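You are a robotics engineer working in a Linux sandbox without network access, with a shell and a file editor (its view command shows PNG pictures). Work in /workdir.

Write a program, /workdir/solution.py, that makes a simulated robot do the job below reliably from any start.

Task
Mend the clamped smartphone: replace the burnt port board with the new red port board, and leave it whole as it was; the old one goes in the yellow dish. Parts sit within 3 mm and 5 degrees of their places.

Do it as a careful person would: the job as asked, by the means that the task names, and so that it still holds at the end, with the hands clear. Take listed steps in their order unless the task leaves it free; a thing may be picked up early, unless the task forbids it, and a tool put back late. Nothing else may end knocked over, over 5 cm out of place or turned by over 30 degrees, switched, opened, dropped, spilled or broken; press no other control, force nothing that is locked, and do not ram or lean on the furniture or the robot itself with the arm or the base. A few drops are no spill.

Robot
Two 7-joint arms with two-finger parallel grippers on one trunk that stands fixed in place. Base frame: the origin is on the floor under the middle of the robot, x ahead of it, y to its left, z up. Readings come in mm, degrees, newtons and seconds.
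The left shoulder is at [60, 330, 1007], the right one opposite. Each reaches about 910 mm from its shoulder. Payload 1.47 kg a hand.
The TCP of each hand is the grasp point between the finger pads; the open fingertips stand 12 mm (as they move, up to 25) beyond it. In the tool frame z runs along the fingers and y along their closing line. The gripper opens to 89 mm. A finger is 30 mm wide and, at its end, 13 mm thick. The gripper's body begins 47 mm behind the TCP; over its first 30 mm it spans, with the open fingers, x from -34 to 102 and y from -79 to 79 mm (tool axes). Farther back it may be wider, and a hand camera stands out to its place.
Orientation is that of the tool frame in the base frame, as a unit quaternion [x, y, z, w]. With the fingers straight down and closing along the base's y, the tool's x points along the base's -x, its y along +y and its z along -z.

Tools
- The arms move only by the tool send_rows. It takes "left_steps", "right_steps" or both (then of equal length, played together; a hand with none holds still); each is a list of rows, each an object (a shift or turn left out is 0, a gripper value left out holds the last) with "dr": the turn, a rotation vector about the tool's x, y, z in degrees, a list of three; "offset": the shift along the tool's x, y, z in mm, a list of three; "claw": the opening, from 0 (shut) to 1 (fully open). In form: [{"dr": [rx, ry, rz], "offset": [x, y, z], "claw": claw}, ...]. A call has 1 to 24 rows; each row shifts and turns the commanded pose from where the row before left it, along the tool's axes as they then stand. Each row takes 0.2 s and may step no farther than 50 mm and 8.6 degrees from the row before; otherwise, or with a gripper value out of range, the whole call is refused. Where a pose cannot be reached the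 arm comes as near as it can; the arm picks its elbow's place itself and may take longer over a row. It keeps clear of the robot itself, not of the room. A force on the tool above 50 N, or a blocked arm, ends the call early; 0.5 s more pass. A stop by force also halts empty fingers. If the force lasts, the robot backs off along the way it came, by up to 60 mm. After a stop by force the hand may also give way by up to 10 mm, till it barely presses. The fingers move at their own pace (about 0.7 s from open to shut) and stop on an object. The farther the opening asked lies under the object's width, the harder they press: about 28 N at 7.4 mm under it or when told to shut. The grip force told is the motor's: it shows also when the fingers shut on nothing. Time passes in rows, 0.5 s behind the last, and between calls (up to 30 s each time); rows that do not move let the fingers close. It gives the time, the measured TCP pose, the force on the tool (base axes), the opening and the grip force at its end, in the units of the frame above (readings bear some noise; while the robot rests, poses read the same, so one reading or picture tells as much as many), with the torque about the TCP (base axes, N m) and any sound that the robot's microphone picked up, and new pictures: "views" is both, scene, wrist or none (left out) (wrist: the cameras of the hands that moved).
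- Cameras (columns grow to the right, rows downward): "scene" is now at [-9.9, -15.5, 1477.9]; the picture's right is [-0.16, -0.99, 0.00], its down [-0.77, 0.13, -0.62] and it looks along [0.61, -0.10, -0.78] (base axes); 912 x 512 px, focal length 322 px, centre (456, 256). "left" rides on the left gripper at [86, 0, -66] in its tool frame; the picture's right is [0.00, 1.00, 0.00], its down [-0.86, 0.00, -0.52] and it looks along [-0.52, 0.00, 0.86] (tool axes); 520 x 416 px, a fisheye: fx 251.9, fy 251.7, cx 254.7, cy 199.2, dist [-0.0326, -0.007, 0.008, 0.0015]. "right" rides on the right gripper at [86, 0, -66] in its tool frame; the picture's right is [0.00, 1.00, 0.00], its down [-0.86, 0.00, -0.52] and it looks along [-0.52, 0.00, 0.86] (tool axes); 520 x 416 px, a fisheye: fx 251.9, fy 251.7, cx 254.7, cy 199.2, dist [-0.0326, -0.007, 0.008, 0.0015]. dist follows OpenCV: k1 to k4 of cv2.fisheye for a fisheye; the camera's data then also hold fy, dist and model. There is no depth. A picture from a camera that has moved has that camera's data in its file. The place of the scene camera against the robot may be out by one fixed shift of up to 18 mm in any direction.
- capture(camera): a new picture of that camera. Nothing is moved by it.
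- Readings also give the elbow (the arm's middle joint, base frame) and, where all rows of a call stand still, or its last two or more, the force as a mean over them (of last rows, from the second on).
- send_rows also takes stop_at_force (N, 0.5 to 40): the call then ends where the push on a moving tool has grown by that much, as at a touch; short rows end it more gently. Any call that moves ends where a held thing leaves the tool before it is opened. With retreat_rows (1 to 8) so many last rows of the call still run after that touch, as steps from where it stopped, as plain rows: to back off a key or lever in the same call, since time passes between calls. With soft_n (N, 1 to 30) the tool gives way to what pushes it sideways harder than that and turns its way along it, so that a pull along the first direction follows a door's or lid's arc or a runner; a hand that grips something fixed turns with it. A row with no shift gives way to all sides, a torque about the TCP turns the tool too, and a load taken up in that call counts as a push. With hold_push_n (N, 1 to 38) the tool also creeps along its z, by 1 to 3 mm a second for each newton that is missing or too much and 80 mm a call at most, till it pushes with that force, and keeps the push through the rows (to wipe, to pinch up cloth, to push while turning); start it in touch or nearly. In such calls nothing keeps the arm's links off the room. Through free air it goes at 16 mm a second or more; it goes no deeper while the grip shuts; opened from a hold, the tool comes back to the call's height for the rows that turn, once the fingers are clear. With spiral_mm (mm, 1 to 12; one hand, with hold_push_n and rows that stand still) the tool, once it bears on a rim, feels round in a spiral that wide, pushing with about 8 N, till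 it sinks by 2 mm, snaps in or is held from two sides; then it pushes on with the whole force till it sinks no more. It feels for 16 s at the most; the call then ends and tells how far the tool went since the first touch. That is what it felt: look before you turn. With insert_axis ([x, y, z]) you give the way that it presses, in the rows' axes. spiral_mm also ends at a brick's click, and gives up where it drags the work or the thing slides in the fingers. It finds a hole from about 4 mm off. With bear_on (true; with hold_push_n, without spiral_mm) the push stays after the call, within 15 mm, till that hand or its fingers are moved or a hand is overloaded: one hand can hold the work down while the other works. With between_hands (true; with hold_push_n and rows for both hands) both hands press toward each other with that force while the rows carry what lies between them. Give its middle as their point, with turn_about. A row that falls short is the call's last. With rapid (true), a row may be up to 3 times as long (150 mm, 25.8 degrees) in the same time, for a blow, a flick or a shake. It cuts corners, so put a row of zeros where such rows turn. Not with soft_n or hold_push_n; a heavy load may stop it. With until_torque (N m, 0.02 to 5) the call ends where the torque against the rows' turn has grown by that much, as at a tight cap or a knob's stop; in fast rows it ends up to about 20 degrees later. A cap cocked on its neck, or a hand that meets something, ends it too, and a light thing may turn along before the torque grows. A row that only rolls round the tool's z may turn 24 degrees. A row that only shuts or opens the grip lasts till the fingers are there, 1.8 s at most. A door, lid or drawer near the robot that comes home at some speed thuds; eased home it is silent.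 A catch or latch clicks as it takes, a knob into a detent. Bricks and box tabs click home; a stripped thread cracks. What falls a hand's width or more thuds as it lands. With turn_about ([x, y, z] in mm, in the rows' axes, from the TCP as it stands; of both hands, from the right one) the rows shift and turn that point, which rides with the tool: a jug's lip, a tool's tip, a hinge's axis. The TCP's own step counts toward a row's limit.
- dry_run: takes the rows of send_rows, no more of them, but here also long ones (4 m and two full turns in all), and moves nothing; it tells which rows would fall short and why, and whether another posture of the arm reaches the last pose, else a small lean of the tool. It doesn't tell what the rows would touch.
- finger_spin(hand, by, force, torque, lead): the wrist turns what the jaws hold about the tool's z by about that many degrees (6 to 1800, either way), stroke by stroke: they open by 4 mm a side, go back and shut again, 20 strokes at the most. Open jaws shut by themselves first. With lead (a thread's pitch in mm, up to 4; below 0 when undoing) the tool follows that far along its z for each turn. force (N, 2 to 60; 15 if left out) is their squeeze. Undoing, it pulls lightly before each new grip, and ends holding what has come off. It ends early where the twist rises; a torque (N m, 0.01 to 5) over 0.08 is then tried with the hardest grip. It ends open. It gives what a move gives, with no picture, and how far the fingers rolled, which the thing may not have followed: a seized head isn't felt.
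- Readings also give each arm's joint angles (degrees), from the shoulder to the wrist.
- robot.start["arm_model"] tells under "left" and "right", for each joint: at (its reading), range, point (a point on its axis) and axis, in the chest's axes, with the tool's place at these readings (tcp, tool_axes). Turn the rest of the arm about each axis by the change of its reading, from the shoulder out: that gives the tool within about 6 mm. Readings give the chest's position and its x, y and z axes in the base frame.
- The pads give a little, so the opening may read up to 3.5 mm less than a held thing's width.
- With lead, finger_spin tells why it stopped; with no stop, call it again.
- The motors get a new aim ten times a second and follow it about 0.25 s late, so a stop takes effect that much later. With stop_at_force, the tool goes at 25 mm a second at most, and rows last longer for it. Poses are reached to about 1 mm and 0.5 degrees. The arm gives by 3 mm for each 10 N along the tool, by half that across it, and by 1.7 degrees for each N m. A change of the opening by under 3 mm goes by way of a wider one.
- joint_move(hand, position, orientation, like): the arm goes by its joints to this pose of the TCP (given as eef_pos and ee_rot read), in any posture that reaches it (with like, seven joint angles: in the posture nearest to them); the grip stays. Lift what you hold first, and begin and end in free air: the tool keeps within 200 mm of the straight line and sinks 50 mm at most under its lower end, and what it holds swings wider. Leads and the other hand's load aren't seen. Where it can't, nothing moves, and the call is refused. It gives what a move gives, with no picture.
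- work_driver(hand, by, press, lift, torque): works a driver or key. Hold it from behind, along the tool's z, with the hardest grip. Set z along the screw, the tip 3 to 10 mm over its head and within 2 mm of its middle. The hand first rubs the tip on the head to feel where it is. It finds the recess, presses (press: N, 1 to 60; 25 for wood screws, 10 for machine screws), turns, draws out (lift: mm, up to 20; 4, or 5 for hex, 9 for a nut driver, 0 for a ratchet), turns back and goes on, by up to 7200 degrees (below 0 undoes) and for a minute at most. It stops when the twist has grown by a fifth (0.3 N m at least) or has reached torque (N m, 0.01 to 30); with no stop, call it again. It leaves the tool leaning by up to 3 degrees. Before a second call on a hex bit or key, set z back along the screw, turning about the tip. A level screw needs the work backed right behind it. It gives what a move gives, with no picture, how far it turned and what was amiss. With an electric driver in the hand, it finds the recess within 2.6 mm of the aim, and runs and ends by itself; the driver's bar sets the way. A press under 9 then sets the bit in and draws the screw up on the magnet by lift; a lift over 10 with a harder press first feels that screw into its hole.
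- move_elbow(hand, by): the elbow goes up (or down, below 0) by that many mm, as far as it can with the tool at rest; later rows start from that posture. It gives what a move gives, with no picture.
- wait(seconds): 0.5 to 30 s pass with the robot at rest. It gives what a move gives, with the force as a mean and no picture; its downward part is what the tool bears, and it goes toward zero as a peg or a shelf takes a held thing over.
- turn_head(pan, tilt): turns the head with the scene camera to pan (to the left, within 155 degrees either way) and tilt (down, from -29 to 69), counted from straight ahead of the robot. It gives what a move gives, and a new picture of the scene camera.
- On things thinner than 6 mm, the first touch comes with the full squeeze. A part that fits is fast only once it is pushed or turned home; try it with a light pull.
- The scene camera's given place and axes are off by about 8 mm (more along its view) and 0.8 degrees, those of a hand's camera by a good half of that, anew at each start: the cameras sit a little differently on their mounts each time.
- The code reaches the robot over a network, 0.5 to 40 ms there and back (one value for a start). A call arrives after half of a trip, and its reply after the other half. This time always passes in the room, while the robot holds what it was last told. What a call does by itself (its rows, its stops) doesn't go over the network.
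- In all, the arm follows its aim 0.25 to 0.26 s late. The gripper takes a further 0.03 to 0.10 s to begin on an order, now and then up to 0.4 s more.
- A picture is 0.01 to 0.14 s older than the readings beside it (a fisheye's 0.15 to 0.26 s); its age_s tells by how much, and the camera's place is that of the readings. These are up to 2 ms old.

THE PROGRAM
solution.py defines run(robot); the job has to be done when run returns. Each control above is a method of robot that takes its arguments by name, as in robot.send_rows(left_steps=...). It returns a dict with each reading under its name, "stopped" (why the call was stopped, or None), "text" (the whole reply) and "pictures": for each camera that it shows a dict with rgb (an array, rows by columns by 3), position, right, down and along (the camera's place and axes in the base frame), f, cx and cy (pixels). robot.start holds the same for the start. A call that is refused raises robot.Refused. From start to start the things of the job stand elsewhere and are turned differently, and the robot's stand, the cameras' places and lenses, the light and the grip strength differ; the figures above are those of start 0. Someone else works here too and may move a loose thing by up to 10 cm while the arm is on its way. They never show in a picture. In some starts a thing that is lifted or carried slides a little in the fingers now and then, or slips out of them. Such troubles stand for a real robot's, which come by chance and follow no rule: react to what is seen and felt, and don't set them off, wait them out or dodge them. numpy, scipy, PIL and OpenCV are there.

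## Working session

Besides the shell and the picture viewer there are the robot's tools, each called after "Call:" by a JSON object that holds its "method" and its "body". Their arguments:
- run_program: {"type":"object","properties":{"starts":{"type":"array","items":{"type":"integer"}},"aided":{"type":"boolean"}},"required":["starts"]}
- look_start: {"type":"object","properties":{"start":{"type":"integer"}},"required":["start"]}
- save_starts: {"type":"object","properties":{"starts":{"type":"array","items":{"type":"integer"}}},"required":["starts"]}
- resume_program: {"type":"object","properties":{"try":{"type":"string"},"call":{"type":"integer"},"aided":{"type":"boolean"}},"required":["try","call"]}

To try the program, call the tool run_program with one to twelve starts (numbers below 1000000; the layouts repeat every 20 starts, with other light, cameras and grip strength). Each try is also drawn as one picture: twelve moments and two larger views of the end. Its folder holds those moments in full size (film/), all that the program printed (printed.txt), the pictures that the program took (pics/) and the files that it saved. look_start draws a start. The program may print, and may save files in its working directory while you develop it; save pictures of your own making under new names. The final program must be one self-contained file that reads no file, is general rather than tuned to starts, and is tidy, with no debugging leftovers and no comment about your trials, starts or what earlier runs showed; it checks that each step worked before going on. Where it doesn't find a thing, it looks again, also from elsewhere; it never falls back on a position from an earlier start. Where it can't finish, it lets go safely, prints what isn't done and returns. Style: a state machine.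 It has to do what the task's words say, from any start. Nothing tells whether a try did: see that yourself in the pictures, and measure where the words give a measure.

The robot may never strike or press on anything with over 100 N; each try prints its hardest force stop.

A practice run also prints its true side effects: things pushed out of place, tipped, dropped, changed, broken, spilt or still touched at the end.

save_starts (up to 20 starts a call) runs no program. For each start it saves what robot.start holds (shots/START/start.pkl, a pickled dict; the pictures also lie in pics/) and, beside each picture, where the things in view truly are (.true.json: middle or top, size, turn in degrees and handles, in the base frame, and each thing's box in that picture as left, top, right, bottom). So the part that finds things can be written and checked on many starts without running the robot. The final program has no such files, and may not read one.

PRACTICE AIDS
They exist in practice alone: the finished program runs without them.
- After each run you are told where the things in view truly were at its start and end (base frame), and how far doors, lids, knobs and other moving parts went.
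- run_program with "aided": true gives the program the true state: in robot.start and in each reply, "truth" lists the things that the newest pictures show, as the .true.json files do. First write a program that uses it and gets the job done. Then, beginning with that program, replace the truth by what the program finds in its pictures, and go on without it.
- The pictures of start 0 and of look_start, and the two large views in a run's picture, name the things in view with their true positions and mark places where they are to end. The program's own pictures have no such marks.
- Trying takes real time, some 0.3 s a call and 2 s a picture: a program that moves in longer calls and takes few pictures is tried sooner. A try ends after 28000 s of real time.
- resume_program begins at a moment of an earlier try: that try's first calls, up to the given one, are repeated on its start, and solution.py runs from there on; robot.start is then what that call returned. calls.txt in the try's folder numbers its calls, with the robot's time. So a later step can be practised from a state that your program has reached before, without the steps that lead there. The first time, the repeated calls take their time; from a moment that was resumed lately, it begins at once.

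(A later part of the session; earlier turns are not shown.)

```bash
cd /workdir; ls; ls src dev runs; wc -l src/* dev/*.py
```

```text
dev
pics
runs
shots
solution.py
src
start0
dev:
cal0.py
d0.npy
e1.py
e2.py
e3.py
e4.py
e5.py
e6.py
e7.py
e8.py
e9.py
env.py
lib0.py
m1.py
m2.py
m3.py
m4.py
mont.py
vis0.py

runs:
002_start0
003_start17
004_start17
005_start0
006_start0
007_start0
008_start0
009_start0
010_start0
011_start0
012_start0
013_start0
014_start0

src:
10_head.py
20_shapes.py
30_vision.py
35_spot.py
   71 src/10_head.py
  133 src/20_shapes.py
  165 src/30_vision.py
   53 src/35_spot.py
   26 dev/cal0.py
   20 dev/e1.py
   12 dev/e2.py
   13 dev/e3.py
   26 dev/e4.py
   10 dev/e5.py
    9 dev/e6.py
   23 dev/e7.py
    8 dev/e8.py
   35 dev/e9.py
   23 dev/env.py
  134 dev/lib0.py
   10 dev/m1.py
   11 dev/m2.py
   37 dev/m3.py
   20 dev/m4.py
   11 dev/mont.py
   32 dev/vis0.py
  882 total
```

```bash
cd /workdir; cat src/10_head.py src/20_shapes.py
```

```text
"""Replace the burnt port board of the clamped smartphone with the red one.

The left hand takes off the back shell, the aerial frame, the battery and the
speaker, parks them beside the clamp, swaps the boards and builds the phone up
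again.  Every part is measured in its seat before it is taken out, and is
brought back to that measure.  Lengths are in mm, angles in degrees, forces in N.
"""
from dataclasses import dataclass, replace

import cv2
import numpy as np
from scipy.ndimage import gaussian_filter1d
from scipy.optimize import least_squares
from scipy.spatial.transform import Rotation

UP = np.array([0.0, 0.0, 1.0])


# ---------------------------------------------------------------- geometry

def turned(degrees):
    """Rotation matrix of a rotation vector in degrees."""
    return Rotation.from_rotvec(np.radians(degrees)).as_matrix()


def wrap(degrees):
    return (degrees + 180.0) % 360.0 - 180.0


class Pose:
    """A rigid placement: position p and axes R."""

    def __init__(self, p, R=None):
        self.p = np.array(p, float)
        self.R = np.eye(3) if R is None else np.array(R, float)

    @staticmethod
    def flat(x, y, z, yaw=0.0):
        return Pose([x, y, z], turned(yaw * UP))

    def __matmul__(self, other):
        return Pose(self.p + self.R @ other.p, self.R @ other.R)

    def inverse(self):
        return Pose(-self.R.T @ self.p, self.R.T)

    def apply(self, points):
        return np.asarray(points) @ self.R.T + self.p

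    def shifted(self, by):
        return Pose(self.p + by, self.R)

    def at_height(self, z):
        return Pose([self.p[0], self.p[1], z], self.R)

    def nudged(self, change):
        """Shifted and turned by six numbers along its own axes."""
        return self @ Pose(change[:3], turned(change[3:6]))

    def levelled(self):
        return Pose.flat(*self.p, self.yaw)

    @property
    def yaw(self):
        return float(np.degrees(np.arctan2(self.R[1, 0], self.R[0, 0])))

    @property
    def tilt(self):
        return float(np.degrees(np.arccos(np.clip(abs(self.R[2, 2]), 0.0, 1.0))))


# ---------------------------------------------------------------- how the things look

@dataclass
class Patch:
    """A rounded rectangle of one colour, z above the foot of its thing.

    `beside` is the colour round it (None: whatever lies behind).  A patch with
    a `foot` has a wall down to that height.  A `line` is drawn as an outline.
    `trust` weighs its edges in a fit; with 0 it only serves to spot the thing.
    """
    x: float
    y: float
    z: float
    width: float
    length: float
    radius: float
    colour: tuple
    beside: tuple = None
    foot: float = None
    line: bool = False
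    trust: float = 1.0

    def distance(self, x, y):
        """Signed distance from the border, negative inside."""
        dx = np.abs(x - self.x) - self.width / 2 + self.radius
        dy = np.abs(y - self.y) - self.length / 2 + self.radius
        return (np.hypot(np.maximum(dx, 0), np.maximum(dy, 0))
                + np.minimum(np.maximum(dx, dy), 0) - self.radius)

    def border(self):
        """Points along the border and their outward normals."""
        spacing = np.clip((self.width + self.length) / 24, 1.0, 4.0)
        half = np.array([self.width, self.length]) / 2
        points, normals = [], []
        for side in range(4):
            normal = np.round(turned(90 * side * UP)[:2, 0])
            along = np.array([-normal[1], normal[0]])
            run = np.abs(along) @ half - max(self.radius, 1.0)
            count = int(2 * run / spacing + 0.5)
            for s in (np.arange(count) + 0.5) / max(count, 1) * 2 - 1:
                points.append(normal * half + along * run * s)
                normals.append(normal)
            count = int(self.radius * np.pi / 2 / spacing + 0.5) if self.radius > 1.5 else 0
            for a in (np.arange(count) + 0.5) / max(count, 1) * np.pi / 2:
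                radial = normal * np.cos(a) + along * np.sin(a)
                points.append((normal + along) * (half - self.radius) + radial * self.radius)
                normals.append(radial)
        return np.array(points) + [self.x, self.y], np.array(normals)


class Shape:
    """A thing seen from above: patches, the later ones lying over the earlier."""

    def __init__(self, *patches):
        self.patches = patches
        rows = []
        for index, patch in enumerate(patches):
            if not patch.trust:
                continue
            step = np.zeros(3)
            if patch.beside is not None:
                step = np.subtract(patch.beside, patch.colour).astype(float)
                step /= np.linalg.norm(step)
            foot = patch.z if patch.foot is None else patch.foot
            covers = [other for other in patches[index + 1:] if other.z > patch.z and not other.line]
            for point, normal in zip(*patch.border()):
                if all(cover.distance(*point) > 1.0 for cover in covers):
                    rows.append([*point, patch.z, *normal, 0, *step, foot, patch.line, patch.trust, index])
        rows = np.array(rows)
        self.points, self.normals, self.steps = rows[:, 0:3], rows[:, 3:6], rows[:, 6:9]
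        self.feet, self.lines, self.trust, self.owner = rows[:, 9], rows[:, 10] > 0, rows[:, 11], rows[:, 12]
        self.top = float(np.average(self.points[:, 2], weights=self.trust))
        self.radius = max(np.hypot(abs(p.x) + p.width / 2, abs(p.y) + p.length / 2) for p in patches)

    def paint(self, yaw, grain, margin):
        """A top view on the bench, turned by yaw, and the mask of the thing with a margin."""
        ticks = np.arange(-int((self.radius + margin) / grain) - 1, int((self.radius + margin) / grain) + 2) * grain
        grid = np.stack([*np.meshgrid(ticks, ticks), np.zeros((len(ticks),) * 2)], -1) @ turned(yaw * UP)
        picture = np.full(grid.shape, BENCH, np.float32)
        mask = np.zeros(grid.shape[:2], bool)
        for patch in self.patches:
            distance = patch.distance(grid[..., 0], grid[..., 1])
            mask |= distance < margin
            share = np.clip(0.5 - (np.abs(distance) - 0.5 if patch.line else distance) / grain, 0, 1)[..., None]
            picture += (share * (np.array(patch.colour) - picture)).astype(np.float32)
        return picture, mask


BENCH = (120, 120, 120)
GREEN, TEAL, RED, OLIVE = (45, 140, 70), (60, 130, 135), (160, 45, 45), (75, 85, 60)
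BLACK, CHARCOAL, SLATE, STEEL = (40, 40, 42), (62, 64, 66), (82, 88, 96), (185, 190, 192)
GOLD, FOIL, MINT, YELLOW = (200, 165, 90), (190, 195, 195), (80, 165, 100), (205, 170, 35)

CLAMP = Shape(
    Patch(0, 0, 8.5, 96.0, 172.0, 6.0, GREEN, (140, 110, 125), foot=0.0, trust=0.5),
    *(Patch(x, y, 10.85, 6.8, 6.8, 3.4, STEEL, GREEN) for x in (-39.1, 39.1) for y in (-77.1, 77.1)))
SHELL = Shape(
    Patch(0, 0, 8.1, 59.6, 125.2, 8.0, TEAL, foot=0.0, trust=0.7),
    Patch(-15.1, 45.0, 8.5, 15.1, 24.5, 7.0, BLACK, TEAL),
    Patch(-15.1, 38.5, 9.0, 3.6, 3.6, 1.8, (215, 210, 170), BLACK))
AERIAL = Shape(
    Patch(0, 0, 5.7, 53.2, 34.5, 3.0, SLATE, foot=0.0, trust=0.2),
    Patch(-15.1, 8.0, 5.7, 10.8, 11.0, 0.0, BLACK, trust=0.0),
    Patch(8.95, 0, 6.15, 26.3, 21.9, 3.0, GOLD, SLATE, line=True),
    Patch(8.95, 0, 6.15, 18.5, 13.9, 3.0, GOLD, SLATE, line=True))
BATTERY = Shape(
    Patch(0, 0, 4.9, 45.6, 57.8, 1.6, FOIL, BLACK),
    Patch(-11.0, 17.5, 4.9, 15.0, 4.5, 0.0, BENCH, trust=0.0),
    Patch(10.5, -22.0, 4.9, 14.0, 4.5, 0.0, BENCH, trust=0.0),
    Patch(0, -30.7, 5.4, 16.0, 9.6, 0.0, MINT))
SPEAKER = Shape(
    Patch(0, 0, 4.5, 53.0, 21.3, 3.0, CHARCOAL, foot=0.0, trust=0.2),
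    Patch(-13.4, -0.1, 4.95, 18.8, 12.0, 2.0, (150, 152, 152), CHARCOAL),
    Patch(12.9, -4.65, 5.05, 20.4, 4.75, 0.0, GOLD, CHARCOAL))
DISH = Shape(Patch(0, 0, 22.0, 100.0, 85.0, 8.0, YELLOW, (150, 150, 170), foot=0.0))


def port_board(colour, socket):
    return Shape(
        Patch(0, 0, 1.0, 46.0, 17.0, 1.0, colour, trust=0.0),
        Patch(0, -5.0, 3.2, 8.0, 6.5, 0.0, socket, trust=0.0),
        Patch(0.3, 5.3, 2.0, 9.0, 3.0, 0.0, BLACK, trust=0.0),
        Patch(-14.55, 0, 3.25, 8.15, 13.1, 0.0, STEEL, colour),
        Patch(15.05, -2.0, 3.15, 9.0, 9.0, 4.5, STEEL, colour))


NEW_BOARD, OLD_BOARD = port_board(RED, STEEL), port_board(OLIVE, BLACK)
SHELL_HEIGHT, DECK_HEIGHT, RIB_HEIGHT, REST_HEIGHT = 22.6, 23.4, 1.4, 12.0
CLOSED_PHONE = Shape(*CLAMP.patches, *(
    replace(patch, z=patch.z + SHELL_HEIGHT, foot=None if patch.foot is None else SHELL_HEIGHT - 1.0)
    for patch in SHELL.patches))
```

```bash
cd /workdir; cat src/30_vision.py src/35_spot.py
```

```text
# ---------------------------------------------------------------- seeing

FINGER_HALF_WIDTH, FINGER_THICKNESS = 15.0, 13.0
CAMERA_ON_TOOL = Pose([86.0, 0.0, -66.0], turned([0.0, -31.23, 0.0]) @ turned(90 * UP))
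FLAT, LIFTED, FREE = (0, 1, 5), (0, 1, 2, 5), (0, 1, 2, 3, 4, 5)


def tip_reach(opening):
    """How far the fingertips stand beyond the TCP at this opening."""
    return float(np.interp(opening, [0, 10, 20, 30, 40, 50, 60, 70, 80, 89],
                           [24.7, 25.2, 25.3, 25.1, 24.3, 23.0, 21.3, 18.9, 15.8, 12.3]))


class View:
    """A picture with its camera.  `mount` corrects the camera's given place."""

    def __init__(self, picture, opening=None, mount=np.zeros(6)):
        self.data = picture
        self.rgb = picture["rgb"].astype(np.float32)
        axes = np.array([picture["right"], picture["down"], picture["along"]]).T
        self.given = Pose(picture["position"], Rotation.from_matrix(axes).as_matrix())
        self.tool = self.given @ CAMERA_ON_TOOL.inverse()
        self.opening = opening
        self.camera = self.given.nudged(mount)

    def project(self, points, camera=None):
        camera = camera or self.camera
        local = (points - camera.p) @ camera.R
        data = self.data
        if data.get("model") == "fisheye":
            radius = np.maximum(np.hypot(local[..., 0], local[..., 1]), 1e-9)
            angle = np.arctan2(radius, local[..., 2])
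            scale = angle * np.polyval([*data["dist"][::-1], 1.0], angle ** 2) / radius
        else:
            scale = 1 / np.maximum(local[..., 2], 1e-3)
        return local[..., :2] * scale[..., None] * [data["f"], data.get("fy", data["f"])] + [data["cx"], data["cy"]]

    def sees(self, points):
        """Whether the points lie in the picture and not behind the hand."""
        pixels = self.project(points)
        rows, columns = self.rgb.shape[:2]
        seen = np.all((pixels > 4) & (pixels < [columns - 5, rows - 5]), axis=-1)
        if self.opening is None:
            return seen
        seen &= (np.linalg.norm(pixels - [self.data["cx"], self.data["cy"]], axis=-1) < 0.49 * columns)
        seen &= pixels[..., 1] < 0.82 * rows
        eye = self.tool.inverse().apply(self.camera.p)
        ray = self.tool.inverse().apply(points) - eye
        for x in (FINGER_HALF_WIDTH, 0.0, -FINGER_HALF_WIDTH):
            share = (x - eye[0]) / np.minimum(ray[..., 0], -1e-6)
            aside = np.abs(eye[1] + share * ray[..., 1]) - self.opening / 2
            above = tip_reach(self.opening) + 1.5 - eye[2] - share * ray[..., 2]
            seen &= ~((share < 1.02) & (above > 0) & (aside > -1.5) & (aside < FINGER_THICKNESS + 0.6 * above))
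        return seen

    def colours(self, points):
        pixels = self.project(points).astype(np.float32)
        return cv2.remap(self.rgb, pixels[..., 0], pixels[..., 1], cv2.INTER_CUBIC)

    def top_view(self, centre, half, grain):
        """The level plane round centre as seen from straight above, scaled so that the bench is mid grey."""
        ticks = np.arange(-int(half / grain), int(half / grain) + 1) * grain
        points = np.stack([*np.meshgrid(ticks, ticks), np.zeros((len(ticks),) * 2)], -1) + centre
        picture, seen = self.colours(points), self.sees(points)
        spread = np.ptp(self.rgb, axis=-1) / (self.rgb.max(-1) + 1)
        dull = self.rgb[(spread < 0.35) & (self.rgb.max(-1) > 50)]
        picture *= (np.array(BENCH) / np.median(dull, axis=0)).astype(np.float32)
        picture[~seen] = BENCH
        return picture, seen, points


@dataclass
class Edges:
    """Border points of a shape, and where one view shows them."""
    view: View
    points: np.ndarray
    pixels: np.ndarray
    across: np.ndarray
    trust: np.ndarray
    owner: np.ndarray
    sought: float

    def misses(self, pose, camera=None):
        """How many pixels each point lies beside its edge if the thing has this pose."""
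        return np.sum((self.view.project(pose.apply(self.points), camera) - self.pixels) * self.across, axis=1)


def find_edges(view, shape, pose, reach):
    """Look for each border point of the shape along its normal, up to reach away."""
    points, normals = shape.points.copy(), shape.normals @ pose.R.T
    wall_shows = np.sum((view.camera.p - pose.apply(points)) * normals, axis=1) > 0
    points[wall_shows, 2] = shape.feet[wall_shows]
    world = pose.apply(points)
    seen = view.sees(world)
    if not seen.any():
        return Edges(view, points[:0], np.zeros((0, 2)), np.zeros((0, 2)), np.zeros(0), np.zeros(0), 0.0)
    points, world, normals = points[seen], world[seen], normals[seen]
    steps, lines, trust = shape.steps[seen], shape.lines[seen], shape.trust[seen]

    pixels = view.project(world)
    along = view.project(world + 0.1 * np.cross(pose.R[:, 2], normals)) - pixels
    along /= np.linalg.norm(along, axis=1, keepdims=True)
    across = along[:, ::-1] * [1, -1]
    per_mm = np.sum((view.project(world + 0.1 * normals) - pixels) * across, axis=1) * 10
    across *= np.sign(per_mm)[:, None]
    span = np.maximum(reach * np.abs(per_mm), 1.5)
    offsets = np.arange(-np.ceil(span.max()) - 3, np.ceil(span.max()) + 3.1, 0.25)
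    profile = 0
    for slide in (-1.0, 0.0, 1.0):
        at = ((pixels + slide * along)[:, None] + offsets[:, None] * across[:, None]).astype(np.float32)
        profile = profile + cv2.remap(view.rgb, at[..., 0], at[..., 1], cv2.INTER_CUBIC) / 3

    slope = gaussian_filter1d(profile, 2.5, axis=1, order=1) * 4
    ridge = gaussian_filter1d(profile, 3.5, axis=1, order=2) * 16
    response = np.where(steps.any(axis=1)[:, None], np.einsum("nkc,nc->nk", slope, steps), np.linalg.norm(slope, axis=2))
    response = np.where(lines[:, None], np.einsum("nkc,nc->nk", ridge, steps), response)
    response /= profile.mean(axis=(1, 2))[:, None] + 20
    peak = (response > np.roll(response, 1, 1)) & (response >= np.roll(response, -1, 1))
    nearness = 1 - 0.6 * (offsets / span[:, None]) ** 2
    merit = np.where(peak & (np.abs(offsets) <= span[:, None]), response * nearness, 0)
    best = np.clip(merit.argmax(axis=1), 1, len(offsets) - 2)
    before, top, after = (response[np.arange(len(best)), best + k] for k in (-1, 0, 1))
    found = (merit.max(axis=1) > 0) & (top > 0.035)
    offset = offsets[best] + 0.125 * (before - after) / np.minimum(before - 2 * top + after, -1e-9)
    return Edges(view, points[found], (pixels + offset[:, None] * across)[found], across[found],
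                 trust[found], shape.owner[seen][found], float(trust.sum()))


@dataclass
class Fit:
    """A pose, the share of the sought edges that agree with it, and the share that was in view."""
    pose: Pose
    support: float
    in_view: float


def fit(views, shape, pose, free=FLAT, reaches=(3.0, 2.0, 1.2, 0.8)):
    """Move the pose, in the free ones of its six directions, until the shape lies on the pictures' edges."""
    def moved(values):
        change = np.zeros(6)
        change[list(free)] = values
        return pose.nudged(change)

    for reach in reaches:
        sets = [find_edges(view, shape, pose, reach) for view in views]
        if sum(len(edges.points) for edges in sets) < 12:
            return Fit(pose, 0.0, 0.0)
        trust = np.concatenate([edges.trust for edges in sets])
        weights, values = trust, np.zeros(len(free))

        def misses(values):
            return np.concatenate([edges.misses(moved(values)) for edges in sets])

        miss = misses(values)
        slopes = np.stack([(misses(0.01 * unit) - miss) / 0.01 for unit in np.eye(len(free))], axis=1)
        for scale in np.geomspace(2 * reach, 0.4 * reach, 6):
            weights = trust / (1 + ((miss + slopes @ values) / scale) ** 2)
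            normal = slopes.T @ (weights[:, None] * slopes) + 0.02 * np.eye(len(free))
            values = -np.linalg.solve(normal, slopes.T @ (weights * miss))
        miss = misses(values)
        pose = moved(values)
    sought = sum(edges.sought for edges in sets)
    return Fit(pose, float(trust[np.abs(miss) < 0.7].sum() / sought), sought / shape.trust.sum() / len(views))


def spot(view, shape, centre, half, grain, yaws=range(0, 360, 10), count=4):
    """The likeliest (score, pose) of a thing that stands within half of centre, by its colours."""
    margin = 1.5 * grain
    picture, _, points = view.top_view(centre + shape.top * UP, half + shape.radius + margin + 2 * grain, grain)
    picture = np.log(np.maximum(picture, 0) + 25)
    level, power = picture.sum(-1), (picture ** 2).sum(-1)
    best, best_yaw = -1.0, 0.0
    for yaw in yaws:
        pattern, mask = shape.paint(yaw, grain, margin)
        pattern = np.log(pattern + 25)
        pattern = (pattern - pattern[mask].mean()) * mask[..., None]
        area = mask.astype(np.float32)
        variance = (cv2.matchTemplate(power, area, cv2.TM_CCORR)
                    - cv2.matchTemplate(level, area, cv2.TM_CCORR) ** 2 / (3 * area.sum()))
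        score = 2 * cv2.matchTemplate(picture, pattern, cv2.TM_CCORR) / (variance + (pattern ** 2).sum())
        best_yaw = np.where(score > best, yaw, best_yaw)
        best = np.maximum(score, best)
    border = (len(picture) - len(best)) // 2
    peaks = np.argwhere(best == cv2.dilate(best, np.ones((5, 5), np.uint8)))
    peaks = sorted(map(tuple, peaks), key=lambda peak: -best[peak])[:count]
    return [(float(best[r, c]), Pose.flat(*points[r + border, c + border, :2], centre[2], best_yaw[r, c]))
            for r, c in peaks]


def calibrate(views, poses):
    """The hand camera's mount and the phone's pose that explain all views of the closed phone.

    `poses` are the phone's rough poses as each view shows it.  Also gives the share of edges that agree.
    """
    mount = np.zeros(6)
    phone = Pose.flat(*np.mean([pose.p for pose in poses], axis=0), poses[0].yaw)
    for reach in (1.5, 1.5, 1.0):
        sets = [find_edges(view, CLOSED_PHONE, pose, reach) for view, pose in zip(views, poses)]
        trust = np.concatenate([edges.trust for edges in sets])

        def placed(values):
            return phone.nudged([*values[6:9], 0, 0, values[9]])

        def misses(values):
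            return np.concatenate([edges.misses(placed(values), edges.view.given.nudged(values[:6])) for edges in sets])

        values = np.r_[mount, np.zeros(4)]
        for loss in ("soft_l1", "cauchy"):
            values = least_squares(lambda v: np.r_[misses(v) * np.sqrt(trust), v[:3] / 20, v[3:6] / 2],
                                   values, loss=loss, f_scale=0.4).x
        support = trust[np.abs(misses(values)) < 1.0].sum() / sum(edges.sought for edges in sets)
        mount, phone = values[:6], placed(values)
        poses = [phone] * len(views)
        for view in views:
            view.camera = view.given.nudged(mount)
    return mount, phone, float(support)
```

```bash
cd /workdir; cat dev/lib0.py dev/env.py dev/e9.py dev/mont.py
```

```text
import numpy as np, cv2, pickle
from scipy.spatial.transform import Rotation as Rot

def down(yaw):
    """fingers down, tool x along heading yaw (deg)"""
    c,s=np.cos(np.radians(yaw)),np.sin(np.radians(yaw))
    return np.array([[c,s,0],[s,-c,0],[0,0,-1.0]])

class Arm:
    def __init__(s,robot,side):
        s.r=robot; s.side=side; s.take(robot.start); s.sync()
    def take(s,d):
        s.d=d
        s.p=np.array(d[s.side+'_eef_pos'],float); s.R=Rot.from_quat(d[s.side+'_ee_rot']).as_matrix()
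        s.f=np.array(d[s.side+'_ft_force']); s.w=d[s.side+'_grip_width']; s.q=d[s.side+'_joint angles']
        s.t=np.array(d[s.side+'_wrist_torque'])
    def sync(s):
        s.cp=s.p.copy(); s.cR=s.R.copy()
    def rows(s,p,R,step=40,astep=8,claw=None):
        p=np.array(p,float)
        rv=Rot.from_matrix(s.cR.T@R).as_rotvec()
        n=int(max(1,np.ceil(np.linalg.norm(p-s.cp)/step),np.ceil(np.degrees(np.linalg.norm(rv))/astep)))
        out=[]
        for i in range(n):
            Ri=s.cR@Rot.from_rotvec(rv*i/n).as_matrix()
            row={'offset':[float(x) for x in Ri.T@(p-s.cp)/n],'dr':[float(x) for x in np.degrees(rv)/n]}
            if claw is not None: row['claw']=claw
            out.append(row)
        return out
    def go(s,p,R=None,step=40,astep=8,claw=None,**kw):
        R=s.cR if R is None else R
        rows=s.rows(p,R,step,astep,claw)
        for i in range(0,len(rows),24):
            d=s.r.send_rows(**{s.side+'_steps':rows[i:i+24]},**kw)
            s.take(d)
            if d['stopped']:
                print('STOP',d['stopped']); s.sync(); return d
        s.cp=np.array(p,float); s.cR=R
        return d
    def state(s,tag=''):
        print(tag,s.side,'p',s.p,'err',np.round(s.p-s.cp,2),'rerr',np.round(np.degrees(Rot.from_matrix(s.cR.T@s.R).as_rotvec()),2),'f',s.f,'t',s.t,'w',s.w,'gf',s.d[s.side+'_grasp_force'],'q',s.q, 'time',s.d['time_s'])
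    def snap(s,name=None):
        d=s.r.capture(camera=s.side)
        pic=d['pictures'][s.side]
        if name: pickle.dump(d,open(name+'.pkl','wb'))
        return pic
CAMP=np.array([86,0,-66.])
def tool_for_camera(cpos,along,downv):
    a=np.array(along,float); a/=np.linalg.norm(a)
    dn=np.array(downv,float); dn-=a*(a@dn); dn/=np.linalg.norm(dn)
    r=np.cross(dn,a)
    C=np.array([r,dn,a]).T
    Ct=np.array([[0,1,0],[-0.855,0,-0.5186],[-0.5186,0,0.855]]).T
    R=Rot.from_matrix(C@Ct.T).as_matrix()
    return np.array(cpos)-R@CAMP,R
def truth(d):
    return {t['name']:t for t in d.get('truth',[]) if 'centre' in t}
def touch(A,depth=30,force=3,step=5):
    rows=[{'offset':[0,0,step]}]*int(np.ceil(depth/step))
    d=A.r.send_rows(**{A.side+'_steps':rows},stop_at_force=force)
    A.take(d); A.sync()
    return d
def claw(A,w,n=1):
    d=A.r.send_rows(**{A.side+'_steps':[{'claw':float(np.clip(w/89,0,1))}]*n}); A.take(d); return d
U=np.array([.70711,.70711,0]); V=np.array([.70711,-.70711,0]); Z=np.array([0,0,1.])
def show(d,skip=('tweez','dish','pad','tray')):
    for t in d.get('truth',[]):
        if not any(k in t['name'] for k in skip): print('   ',{k:v for k,v in t.items() if k!='box'})
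def ext(w): return float(np.interp(w,[0,10,20,30,40,50,60,70,80,89],[24.7,25.2,25.3,25.1,24.3,23,21.3,18.9,15.8,12.3]))
def look_down(A,c,h,name=None,dv=U):
    p,R=tool_for_camera(np.array(c)+[0,0,h],[0,0,-1],dv)
    A.go(p,R); d=A.r.wait(seconds=0.5); A.take(d); d=A.r.capture(camera=A.side)
    if name: pickle.dump(d,open(name+'.pkl','wb'))
    return d
PARTS=('shell','aerial','pouch','speaker','port board')
def showp(d):
    for t in d.get('truth',[]):
        if 'centre' in t and any(k in t['name'] for k in PARTS): print('   ',t['name'],t['centre'],t['size'],t['yaw'],t['tilt'],t['foot_top_z'])
def st(A,tag):
    snd=[l for l in A.d['text'].split('\n') if 'sound' in l or 'heard' in l or 'click' in l]
    print(f'{tag:10s} p',A.p,'e',np.round(A.p-A.cp,1),'f',A.f,'t',A.t,'w',A.w,'gf',A.d[A.side+'_grasp_force'],A.d['stopped'] or '',snd or '')
def take_out(L,c,w,spot,name):
    L.go(c+Z*870,down(225),claw=(w+6)/89)
    L.go(c+Z*(813+ext(w+6))); touch(L,20,2,2); st(L,name+' rim'); print('  tip z',L.p[2]-ext(w+6))
    L.go(L.cp+Z*(ext(w)-ext(w+6)+0.5)); claw(L,w-10); st(L,'grip'); L.snap(name+'_grip')
    for i in range(4):
        L.go(L.cp+Z*2); st(L,'lift')
    L.go(L.cp+Z*40); d=L.r.capture(camera='left'); showp(d)
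    L.go(spot+Z*870); L.go(spot+Z*815); touch(L,30,2,2); st(L,'put')
    claw(L,w+8); L.go(spot+Z*880); claw(L,89)
def st(A,tag):
    snd=[l for l in A.d['text'].split('\n') if 'heard' in l]
    print(f'{tag:10s} p',A.p,'e',np.round(A.p-A.cp,1),'f',A.f,'t',A.t[:2],'w',A.w,'gf',A.d[A.side+'_grasp_force'],(A.d['stopped'] or '')[:17],snd or '')
def pick(L,c,w,yaw,zs,name):
    L.go(c+Z*870,down(yaw),claw=(w+8)/89)
    L.go(c+Z*(zs+0.6+ext(w)),step=15); st(L,name); print('   tip',L.p[2]-ext(w))
    claw(L,w-10); st(L,'grip')
    L.go(L.cp+Z*4); st(L,'lift')
    L.go(L.cp+Z*40); d=L.r.capture(camera='left'); pickle.dump(d,open(name+'_held.pkl','wb'))
def put(L,c,w,name,zs=803.6):
    L.go(c+Z*870,down(225)); L.go(c+Z*(zs+8+ext(w)),step=15); st(L,name)
    touch(L,20,2,1); st(L,'touch'); print('   tip',L.p[2]-ext(w))
    for i in range(4):
        L.go(L.cp-Z*1); st(L,'push')
    L.go(L.cp+Z*4); st(L,'back')
    claw(L,w+8); st(L,'open'); L.go(L.cp+Z*40); d=L.r.capture(camera='left'); showp(d)
def tail(d): return ' | '.join(d['text'].split('\n')[19:])
def pick2(L,c,w,yaw,zs,name,gap=6):
    L.go(c+Z*870,down(yaw),claw=(w+gap)/89)
    L.go(c+Z*(zs+6+ext(w+gap)),step=15); st(L,name)
    touch(L,12,2,1); st(L,'touch'); print('   tip',L.p[2]-ext(w+gap))
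    claw(L,w-10); st(L,'grip')
    L.go(L.cp+Z*2); st(L,'lift')
    L.go(L.cp+Z*2); st(L,'lift')
    L.go(L.cp+Z*40); d=L.r.capture(camera='left'); showp(d); pickle.dump(d,open(name+'_held.pkl','wb'))
def settle(A,p,tol=(0.4,0.4,0.2),n=8):
    p=np.array(p,float)
    for i in range(n):
        e=p-A.p
        if np.all(np.abs(e)<=tol): break
        A.go(A.cp+0.7*e)
    return i
def quat(R): return [float(x) for x in Rot.from_matrix(R).as_quat()]
def repost(L,c):
    L.go(c+Z*1000,down(225))
    d=L.r.joint_move(hand='left',position=[float(x) for x in c+Z*1000],orientation=quat(down(225)),like=[60,20,-35,100,15,75,-115]); L.take(d); L.sync(); print(L.q,L.p,tail(d),d['time_s'])
def tp(robot,name):
    d=robot.capture(camera='left'); return [(t['centre'],t['yaw'],t['tilt'],t['foot_top_z']) for t in d['truth'] if name in t['name'] and 'centre' in t]
def press(L,p,ztop,force,w=0):
    L.go(p+Z*(ztop+15+ext(w)),claw=w/89); claw(L,w); L.go(p+Z*(ztop+4+ext(w)))
    touch(L,12,2,1); st(L,'  touch'); print('      tip',L.p[2]-ext(w))
    for i in range(int(force/3.3)):
        L.go(L.cp-Z*1); st(L,'  push')
    L.go(L.cp+Z*25)
import glob,pickle,json,sys,os
_src=''.join(open(f).read() for f in sorted(glob.glob('/workdir/src/[1-4]*.py')))
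exec(compile(_src,'src','exec'))
U=np.array([.70711,.70711,0]); V=np.array([.70711,-.70711,0])
np.set_printoptions(precision=2,suppress=True,linewidth=200)
def save(name,ims,cols=None):
    cols=cols or len(ims); h=max(i.shape[0] for i in ims); w=max(i.shape[1] for i in ims)
    W=np.zeros((h*((len(ims)+cols-1)//cols),w*cols,3),np.uint8)
    for k,i in enumerate(ims): W[(k//cols)*h:(k//cols)*h+i.shape[0],(k%cols)*w:(k%cols)*w+i.shape[1]]=np.clip(i,0,255)
    cv2.imwrite('/workdir/pics/'+name+'.png',W[...,::-1])
def overlay(view,shape,pose,size=460,pad=12,text=None):
    e=find_edges(view,shape,pose,0.8)
    px=view.project(pose.apply(shape.points)); lo=px.min(0)-pad; hi=px.max(0)+pad
    s=size/max(hi-lo); M=np.array([[s,0,-lo[0]*s],[0,s,-lo[1]*s]])
    im=cv2.warpAffine(view.data['rgb'],M,tuple(int(v) for v in (hi-lo)*s),flags=cv2.INTER_CUBIC)
    for q in px: cv2.circle(im,tuple(int(v*16) for v in (q-lo)*s),16,(0,120,255),-1,cv2.LINE_AA,4)
    m=e.misses(pose)
    for q,k in zip(e.pixels,m): cv2.circle(im,tuple(int(v*16) for v in (q-lo)*s),20,(0,255,0) if abs(k)<.7 else (255,0,255),-1,cv2.LINE_AA,4)
    if text: cv2.putText(im,text,(3,14),0,0.45,(255,255,0),1)
    return im
def fp(p): 
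    r=np.degrees(Rotation.from_matrix(p.levelled().R.T@p.R).as_rotvec())
    return f'{p.p} yaw {p.yaw:.2f}'+(f' tilt {r[:2]}' if p.tilt>0.01 else '')
import json
LOG=[]
def shot(L,tag):
    L.r.send_rows(left_steps=[{},{}])
    p=L.r.capture(camera='left')['pictures']['left']; LOG.append((tag,p)); pickle.dump(LOG,open('views.pkl','wb'))
def views(L,c,tag,full=True,ztop=811,rad=70):
    # vertical tool, several headings, camera about over the target
    for yaw,off,h in ((225,rad,42),(225,15,32),(180,rad,42),(270,rad,42),(315,rad,42),(315,15,32))[:6 if full else 2]:
        R=down(yaw); L.go(c-R[:,0]*off+Z*(ztop+h-12),R); shot(L,tag)
    if full:
        L.go(c+Z*880,down(225))
        for al in (-Z,-Z+0.4*V,-Z-0.4*V,-Z-0.35*U):
            al=al/np.linalg.norm(al)
            p,R=tool_for_camera(c+Z*ztop-al*165,al,U); L.go(p,R); shot(L,tag)
        L.go(c+Z*880,down(225))
def out(L,c,w,spot,h,yaw=225):
    L.go(c+Z*860,down(yaw),claw=(w+7)/89)
    L.go(c+Z*(803.4+h+ext(w)),step=15); settle(L,c+Z*(803.4+h+ext(w)),(.7,.7,.3),4); shot(L,'pre')
    claw(L,w-10); st(L,'grip'); shot(L,'grip')
    L.go(L.cp+Z*5); st(L,'lift'); shot(L,'lift'); L.go(L.cp+Z*25); shot(L,'lift')
    L.go(spot+Z*855); L.go(spot+Z*812); touch(L,30,2,2); st(L,'put')
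    claw(L,w+8); L.go(spot+Z*860); claw(L,89)
def run(robot):
    L=Arm(robot,'left'); Rr=Arm(robot,'right')
    Rr.go([300,-350,1100])
    c=np.array([495,43,0.])
    L.go(c+Z*900,down(225))
    views(L,c,'A')
    S=c-V*110; A=c-V*110+U*115; B=c-V*200+U*100; K=c+U*130+V*0
    out(L,c,60,S,1.0); views(L,c,'B'); views(L,S,'shell',False,790)
    out(L,c+U*41,53,A,1.0); views(L,c,'C'); views(L,A,'aerial',False,790)
    out(L,c-U*5,46,B,1.8); views(L,c,'D'); views(L,B,'battery',False,790)
    out(L,c-U*49,53,K,1.0); views(L,c-U*20,'E'); views(L,K,'speaker',False,800)
    print(L.q)
    views(L,np.array([578,-41,0.]),'red',True,805,50)
import sys
from PIL import Image
# usage: mont.py out cols scale crop(l,t,r,b or -) files...
out,cols,sc,crop=sys.argv[1],int(sys.argv[2]),float(sys.argv[3]),sys.argv[4]
ims=[Image.open(f).convert('RGB') for f in sys.argv[5:]]
if crop!='-': ims=[i.crop(tuple(map(int,crop.split(',')))) for i in ims]
ims=[i.resize((int(i.width*sc),int(i.height*sc)),Image.LANCZOS) for i in ims]
w=max(i.width for i in ims);h=max(i.height for i in ims)
W=Image.new('RGB',(w*cols,h*((len(ims)+cols-1)//cols)))
for k,i in enumerate(ims): W.paste(i,((k%cols)*w,(k//cols)*h))
W.save(out)
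```

```bash
cd /workdir; cat dev/m3.py dev/m4.py; ls pics | head -80; ls shots/0 shots/0/pics; cat shots/0/pics/*scene*.true.json | head -120
```

```text
from env import *
import copy
L=pickle.load(open('/workdir/runs/014_start0/views.pkl','rb')); d=np.load('d0.npy')
def vs(tag): return [View(p,89,d) for t,p in L if t in tag]
print(vs(['A'])[0].tool.R, vs(['A'])[0].tool.p)
PH=Pose.flat(495+.35,43-.35,780,-45)
jobs={'CLAMP':(CLAMP,['A','B','C','D','E'],PH),'SHELL':(SHELL,['A'],PH@Pose([0,0,22.5])),'AERIAL':(AERIAL,['B'],PH@Pose([0,41.5,23.5])),
'BATTERY':(BATTERY,['B','C'],PH@Pose([0,-6.75,23.5])),'SPEAKER':(SPEAKER,['D'],PH@Pose([0,-48.3,23.5])),'OLD':(OLD_BOARD,['E'],PH@Pose([0,-49,23.5])),'NEW':(NEW_BOARD,['red'],Pose.flat(578.3,-41,792,-26))}
ims=[]
for n,(sh,tags,pose) in jobs.items():
    views=vs(tags)
    f=fit(views,sh,pose); print(n,fp(PH.inverse()@f.pose),round(f.support,2),round(f.in_view,2))
    if n=='NEW': pose=f.pose
    ims.append(overlay(views[1],sh,f.pose,text=n))
    one=[fit([v],sh,f.pose) for v in views[:10]]
    print('   single',' '.join(str((f.pose.inverse()@o.pose).p[:2])+f'{o.support:.2f}' for o in one))
    for patch in sh.patches:
        if not patch.trust: continue
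        q=copy.copy(patch); keys=['x','y','z','width','length']
        i0=[i for i,p in enumerate(sh.patches) if p is patch][0]
        for it in range(4):
            ps=list(sh.patches); ps[i0]=q; s=Shape(*ps)
            sets=[find_edges(v,s,pose,1.0) for v in views]
            def res(x):
                out=[]
                for e in sets:
                    k=e.owner==i0; P=e.points[k].copy()
                    top=np.abs(P[:,2]-q.z)<1e-6
                    P[:,0]=(P[:,0]-q.x)*(1+x[3]/q.width)+q.x+x[0]; P[:,1]=(P[:,1]-q.y)*(1+x[4]/q.length)+q.y+x[1]; P[top,2]+=x[2]; P[~top,2]+=x[5]
                    out.append(np.sum((e.view.project(pose.apply(P))-e.pixels[k])*e.across[k],1))
                return np.r_[np.concatenate(out),0.05*x[5]]
            r=least_squares(res,np.zeros(6),loss='cauchy',f_scale=0.3)
            for k,v in zip(keys,r.x): setattr(q,k,getattr(q,k)+v)
            if q.foot is not None: q.foot+=r.x[5]
            q.radius=min(q.radius,q.width/2,q.length/2)
        print('     ',np.array([getattr(q,k) for k in keys]),q.foot and round(q.foot,2),'mad',round(np.median(np.abs(r.fun)),2),len(r.fun))
save('a',ims,4)
from env import *
import time
L=pickle.load(open('/workdir/runs/014_start0/views.pkl','rb')); d=np.load('d0.npy'); print(d)
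A=[p for t,p in L if t=='A']
for idx in ([0,4,6],[0,2,4,6],[0,1,4,6],[0,4,7,8],[0,4,6,9],range(10)):
    t=time.time()
    views=[View(A[i],89) for i in idx]; poses=[]
    for v in views:
        s=spot(v,CLOSED_PHONE,np.array([500,50,780.]),40,3,range(-60,-29,5),1)[0]
        f=fit([v],CLOSED_PHONE,s[1],LIFTED,(8,5,3,2)); f=fit([v],CLOSED_PHONE,f.pose,FREE,(3,2,1)); poses.append(f.pose)
    m,ph,sup=calibrate(views,poses); print(list(idx),m,m-d,fp(ph),round(sup,2),round(time.time()-t,1))
for i in range(20):
    st=pickle.load(open(f'/workdir/shots/{i}/start.pkl','rb')); T={t['name']:t for c in ('scene','left','right') for t in json.load(open(f'/workdir/shots/{i}/pics/000_{c}.true.json'))['things'] if 'centre' in t}
    t=time.time(); v=View(st['pictures']['scene']); r=spot(v,CLOSED_PHONE,np.array([600,50,780.]),350,5,count=2)
    print(i,round(r[0][0],2),round(r[1][0],2),r[0][1].p[:2]-T['back shell']['centre'][:2],round(r[0][1].yaw),round(time.time()-t,1),end=' | ' if i%3<2 else '\n')
print()
for tag,sh,c in (('shell',SHELL,[418,120,780]),('aerial',AERIAL,[499,202,780]),('battery',BATTERY,[424,253,780]),('speaker',SPEAKER,[592,133,780]),('red',NEW_BOARD,[578,-41,792]),('E',OLD_BOARD,[460,8,803.4]),('red',DISH,[651,-134,780])):
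    views=[View(p,89,d) for t,p in L if t==tag]; v=views[0]; t=time.time()
    r=spot(v,sh,np.array(c,float),120,1.5 if sh.radius<50 else 2.5); fs=[fit([v],sh,p) for s,p in r]
    print(tag,round(time.time()-t,1),[(round(s,2),round(f.support,2)) for (s,p),f in zip(r,fs)],fp(fs[0].pose),'|',fp(fit(views[:2],sh,fs[0].pose,LIFTED).pose))
a.png
b.png
ov0.png
ov1.png
ov2.png
ov3.png
shots/0:
pics
start.pkl

shots/0/pics:
000_left.json
000_left.png
000_left.true.json
000_right.json
000_right.png
000_right.true.json
000_scene.json
000_scene.png
000_scene.true.json
{"time_s": 0.0, "things": [{"name": "red port board", "centre": [578.0, -41.0, 794.0], "size": [46.0, 17.0, 4.0], "yaw": -26.0, "tilt": 0, "foot_top_z": [792.0, 796.0], "box": [423, 242, 434, 255]}, {"name": "back shell", "centre": [495.0, 43.0, 807.0], "size": [60.0, 126.0, 9.0], "yaw": -45.0, "tilt": 0, "foot_top_z": [803.0, 811.0], "box": [375, 254, 424, 292]}, {"name": "yellow dish", "top": [651.0, -134.0, 784.0], "size": [90.0, 74.0], "yaw": -45.0}, {"name": "felt cleaning pad", "centre": [587.0, 220.0, 788.0], "corners": [[624.0, 220.0, 789.0], [572.0, 254.0, 787.0], [549.0, 219.0, 787.0], [601.0, 185.0, 787.0]], "top_z": 796.0, "box": [320, 246, 348, 269]}, {"name": "board rest", "centre": [578.0, -41.0, 786.0], "size": [70.0, 50.0, 12.0], "yaw": -26.0, "tilt": 0, "foot_top_z": [780.0, 792.0], "box": [417, 240, 440, 262]}, {"name": "white parts tray", "centre": [693.0, 128.0, 790.0], "size": [100.0, 120.0, 20.0], "yaw": -45.0, "tilt": 0, "foot_top_z": [780.0, 800.0], "box": [342, 207, 394, 246]}, {"name": "yellow dish", "centre": [651.0, -134.0, 791.0], "size": [100.0, 85.0, 22.0], "yaw": -45.0, "tilt": 0, "foot_top_z": [780.0, 802.0], "box": [436, 210, 477, 244]}, {"name": "steel tweezers", "centre": [768.0, 81.0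, 784.0], "size": [124.0, 5.0, 9.0], "yaw": 50.0, "tilt": 0, "foot_top_z": [780.0, 789.0], "box": [371, 202, 400, 217]}, {"name": "tweezer leg", "centre": [756.0, 71.0, 784.0], "moves": "turns", "axis": [0.0, 0.0, -1.0], "pivot": [735.0, 43.0, 784.0], "now": -0.0, "shut_open": [0.0, 4.0], "box": [369, 203, 398, 217]}]}
```

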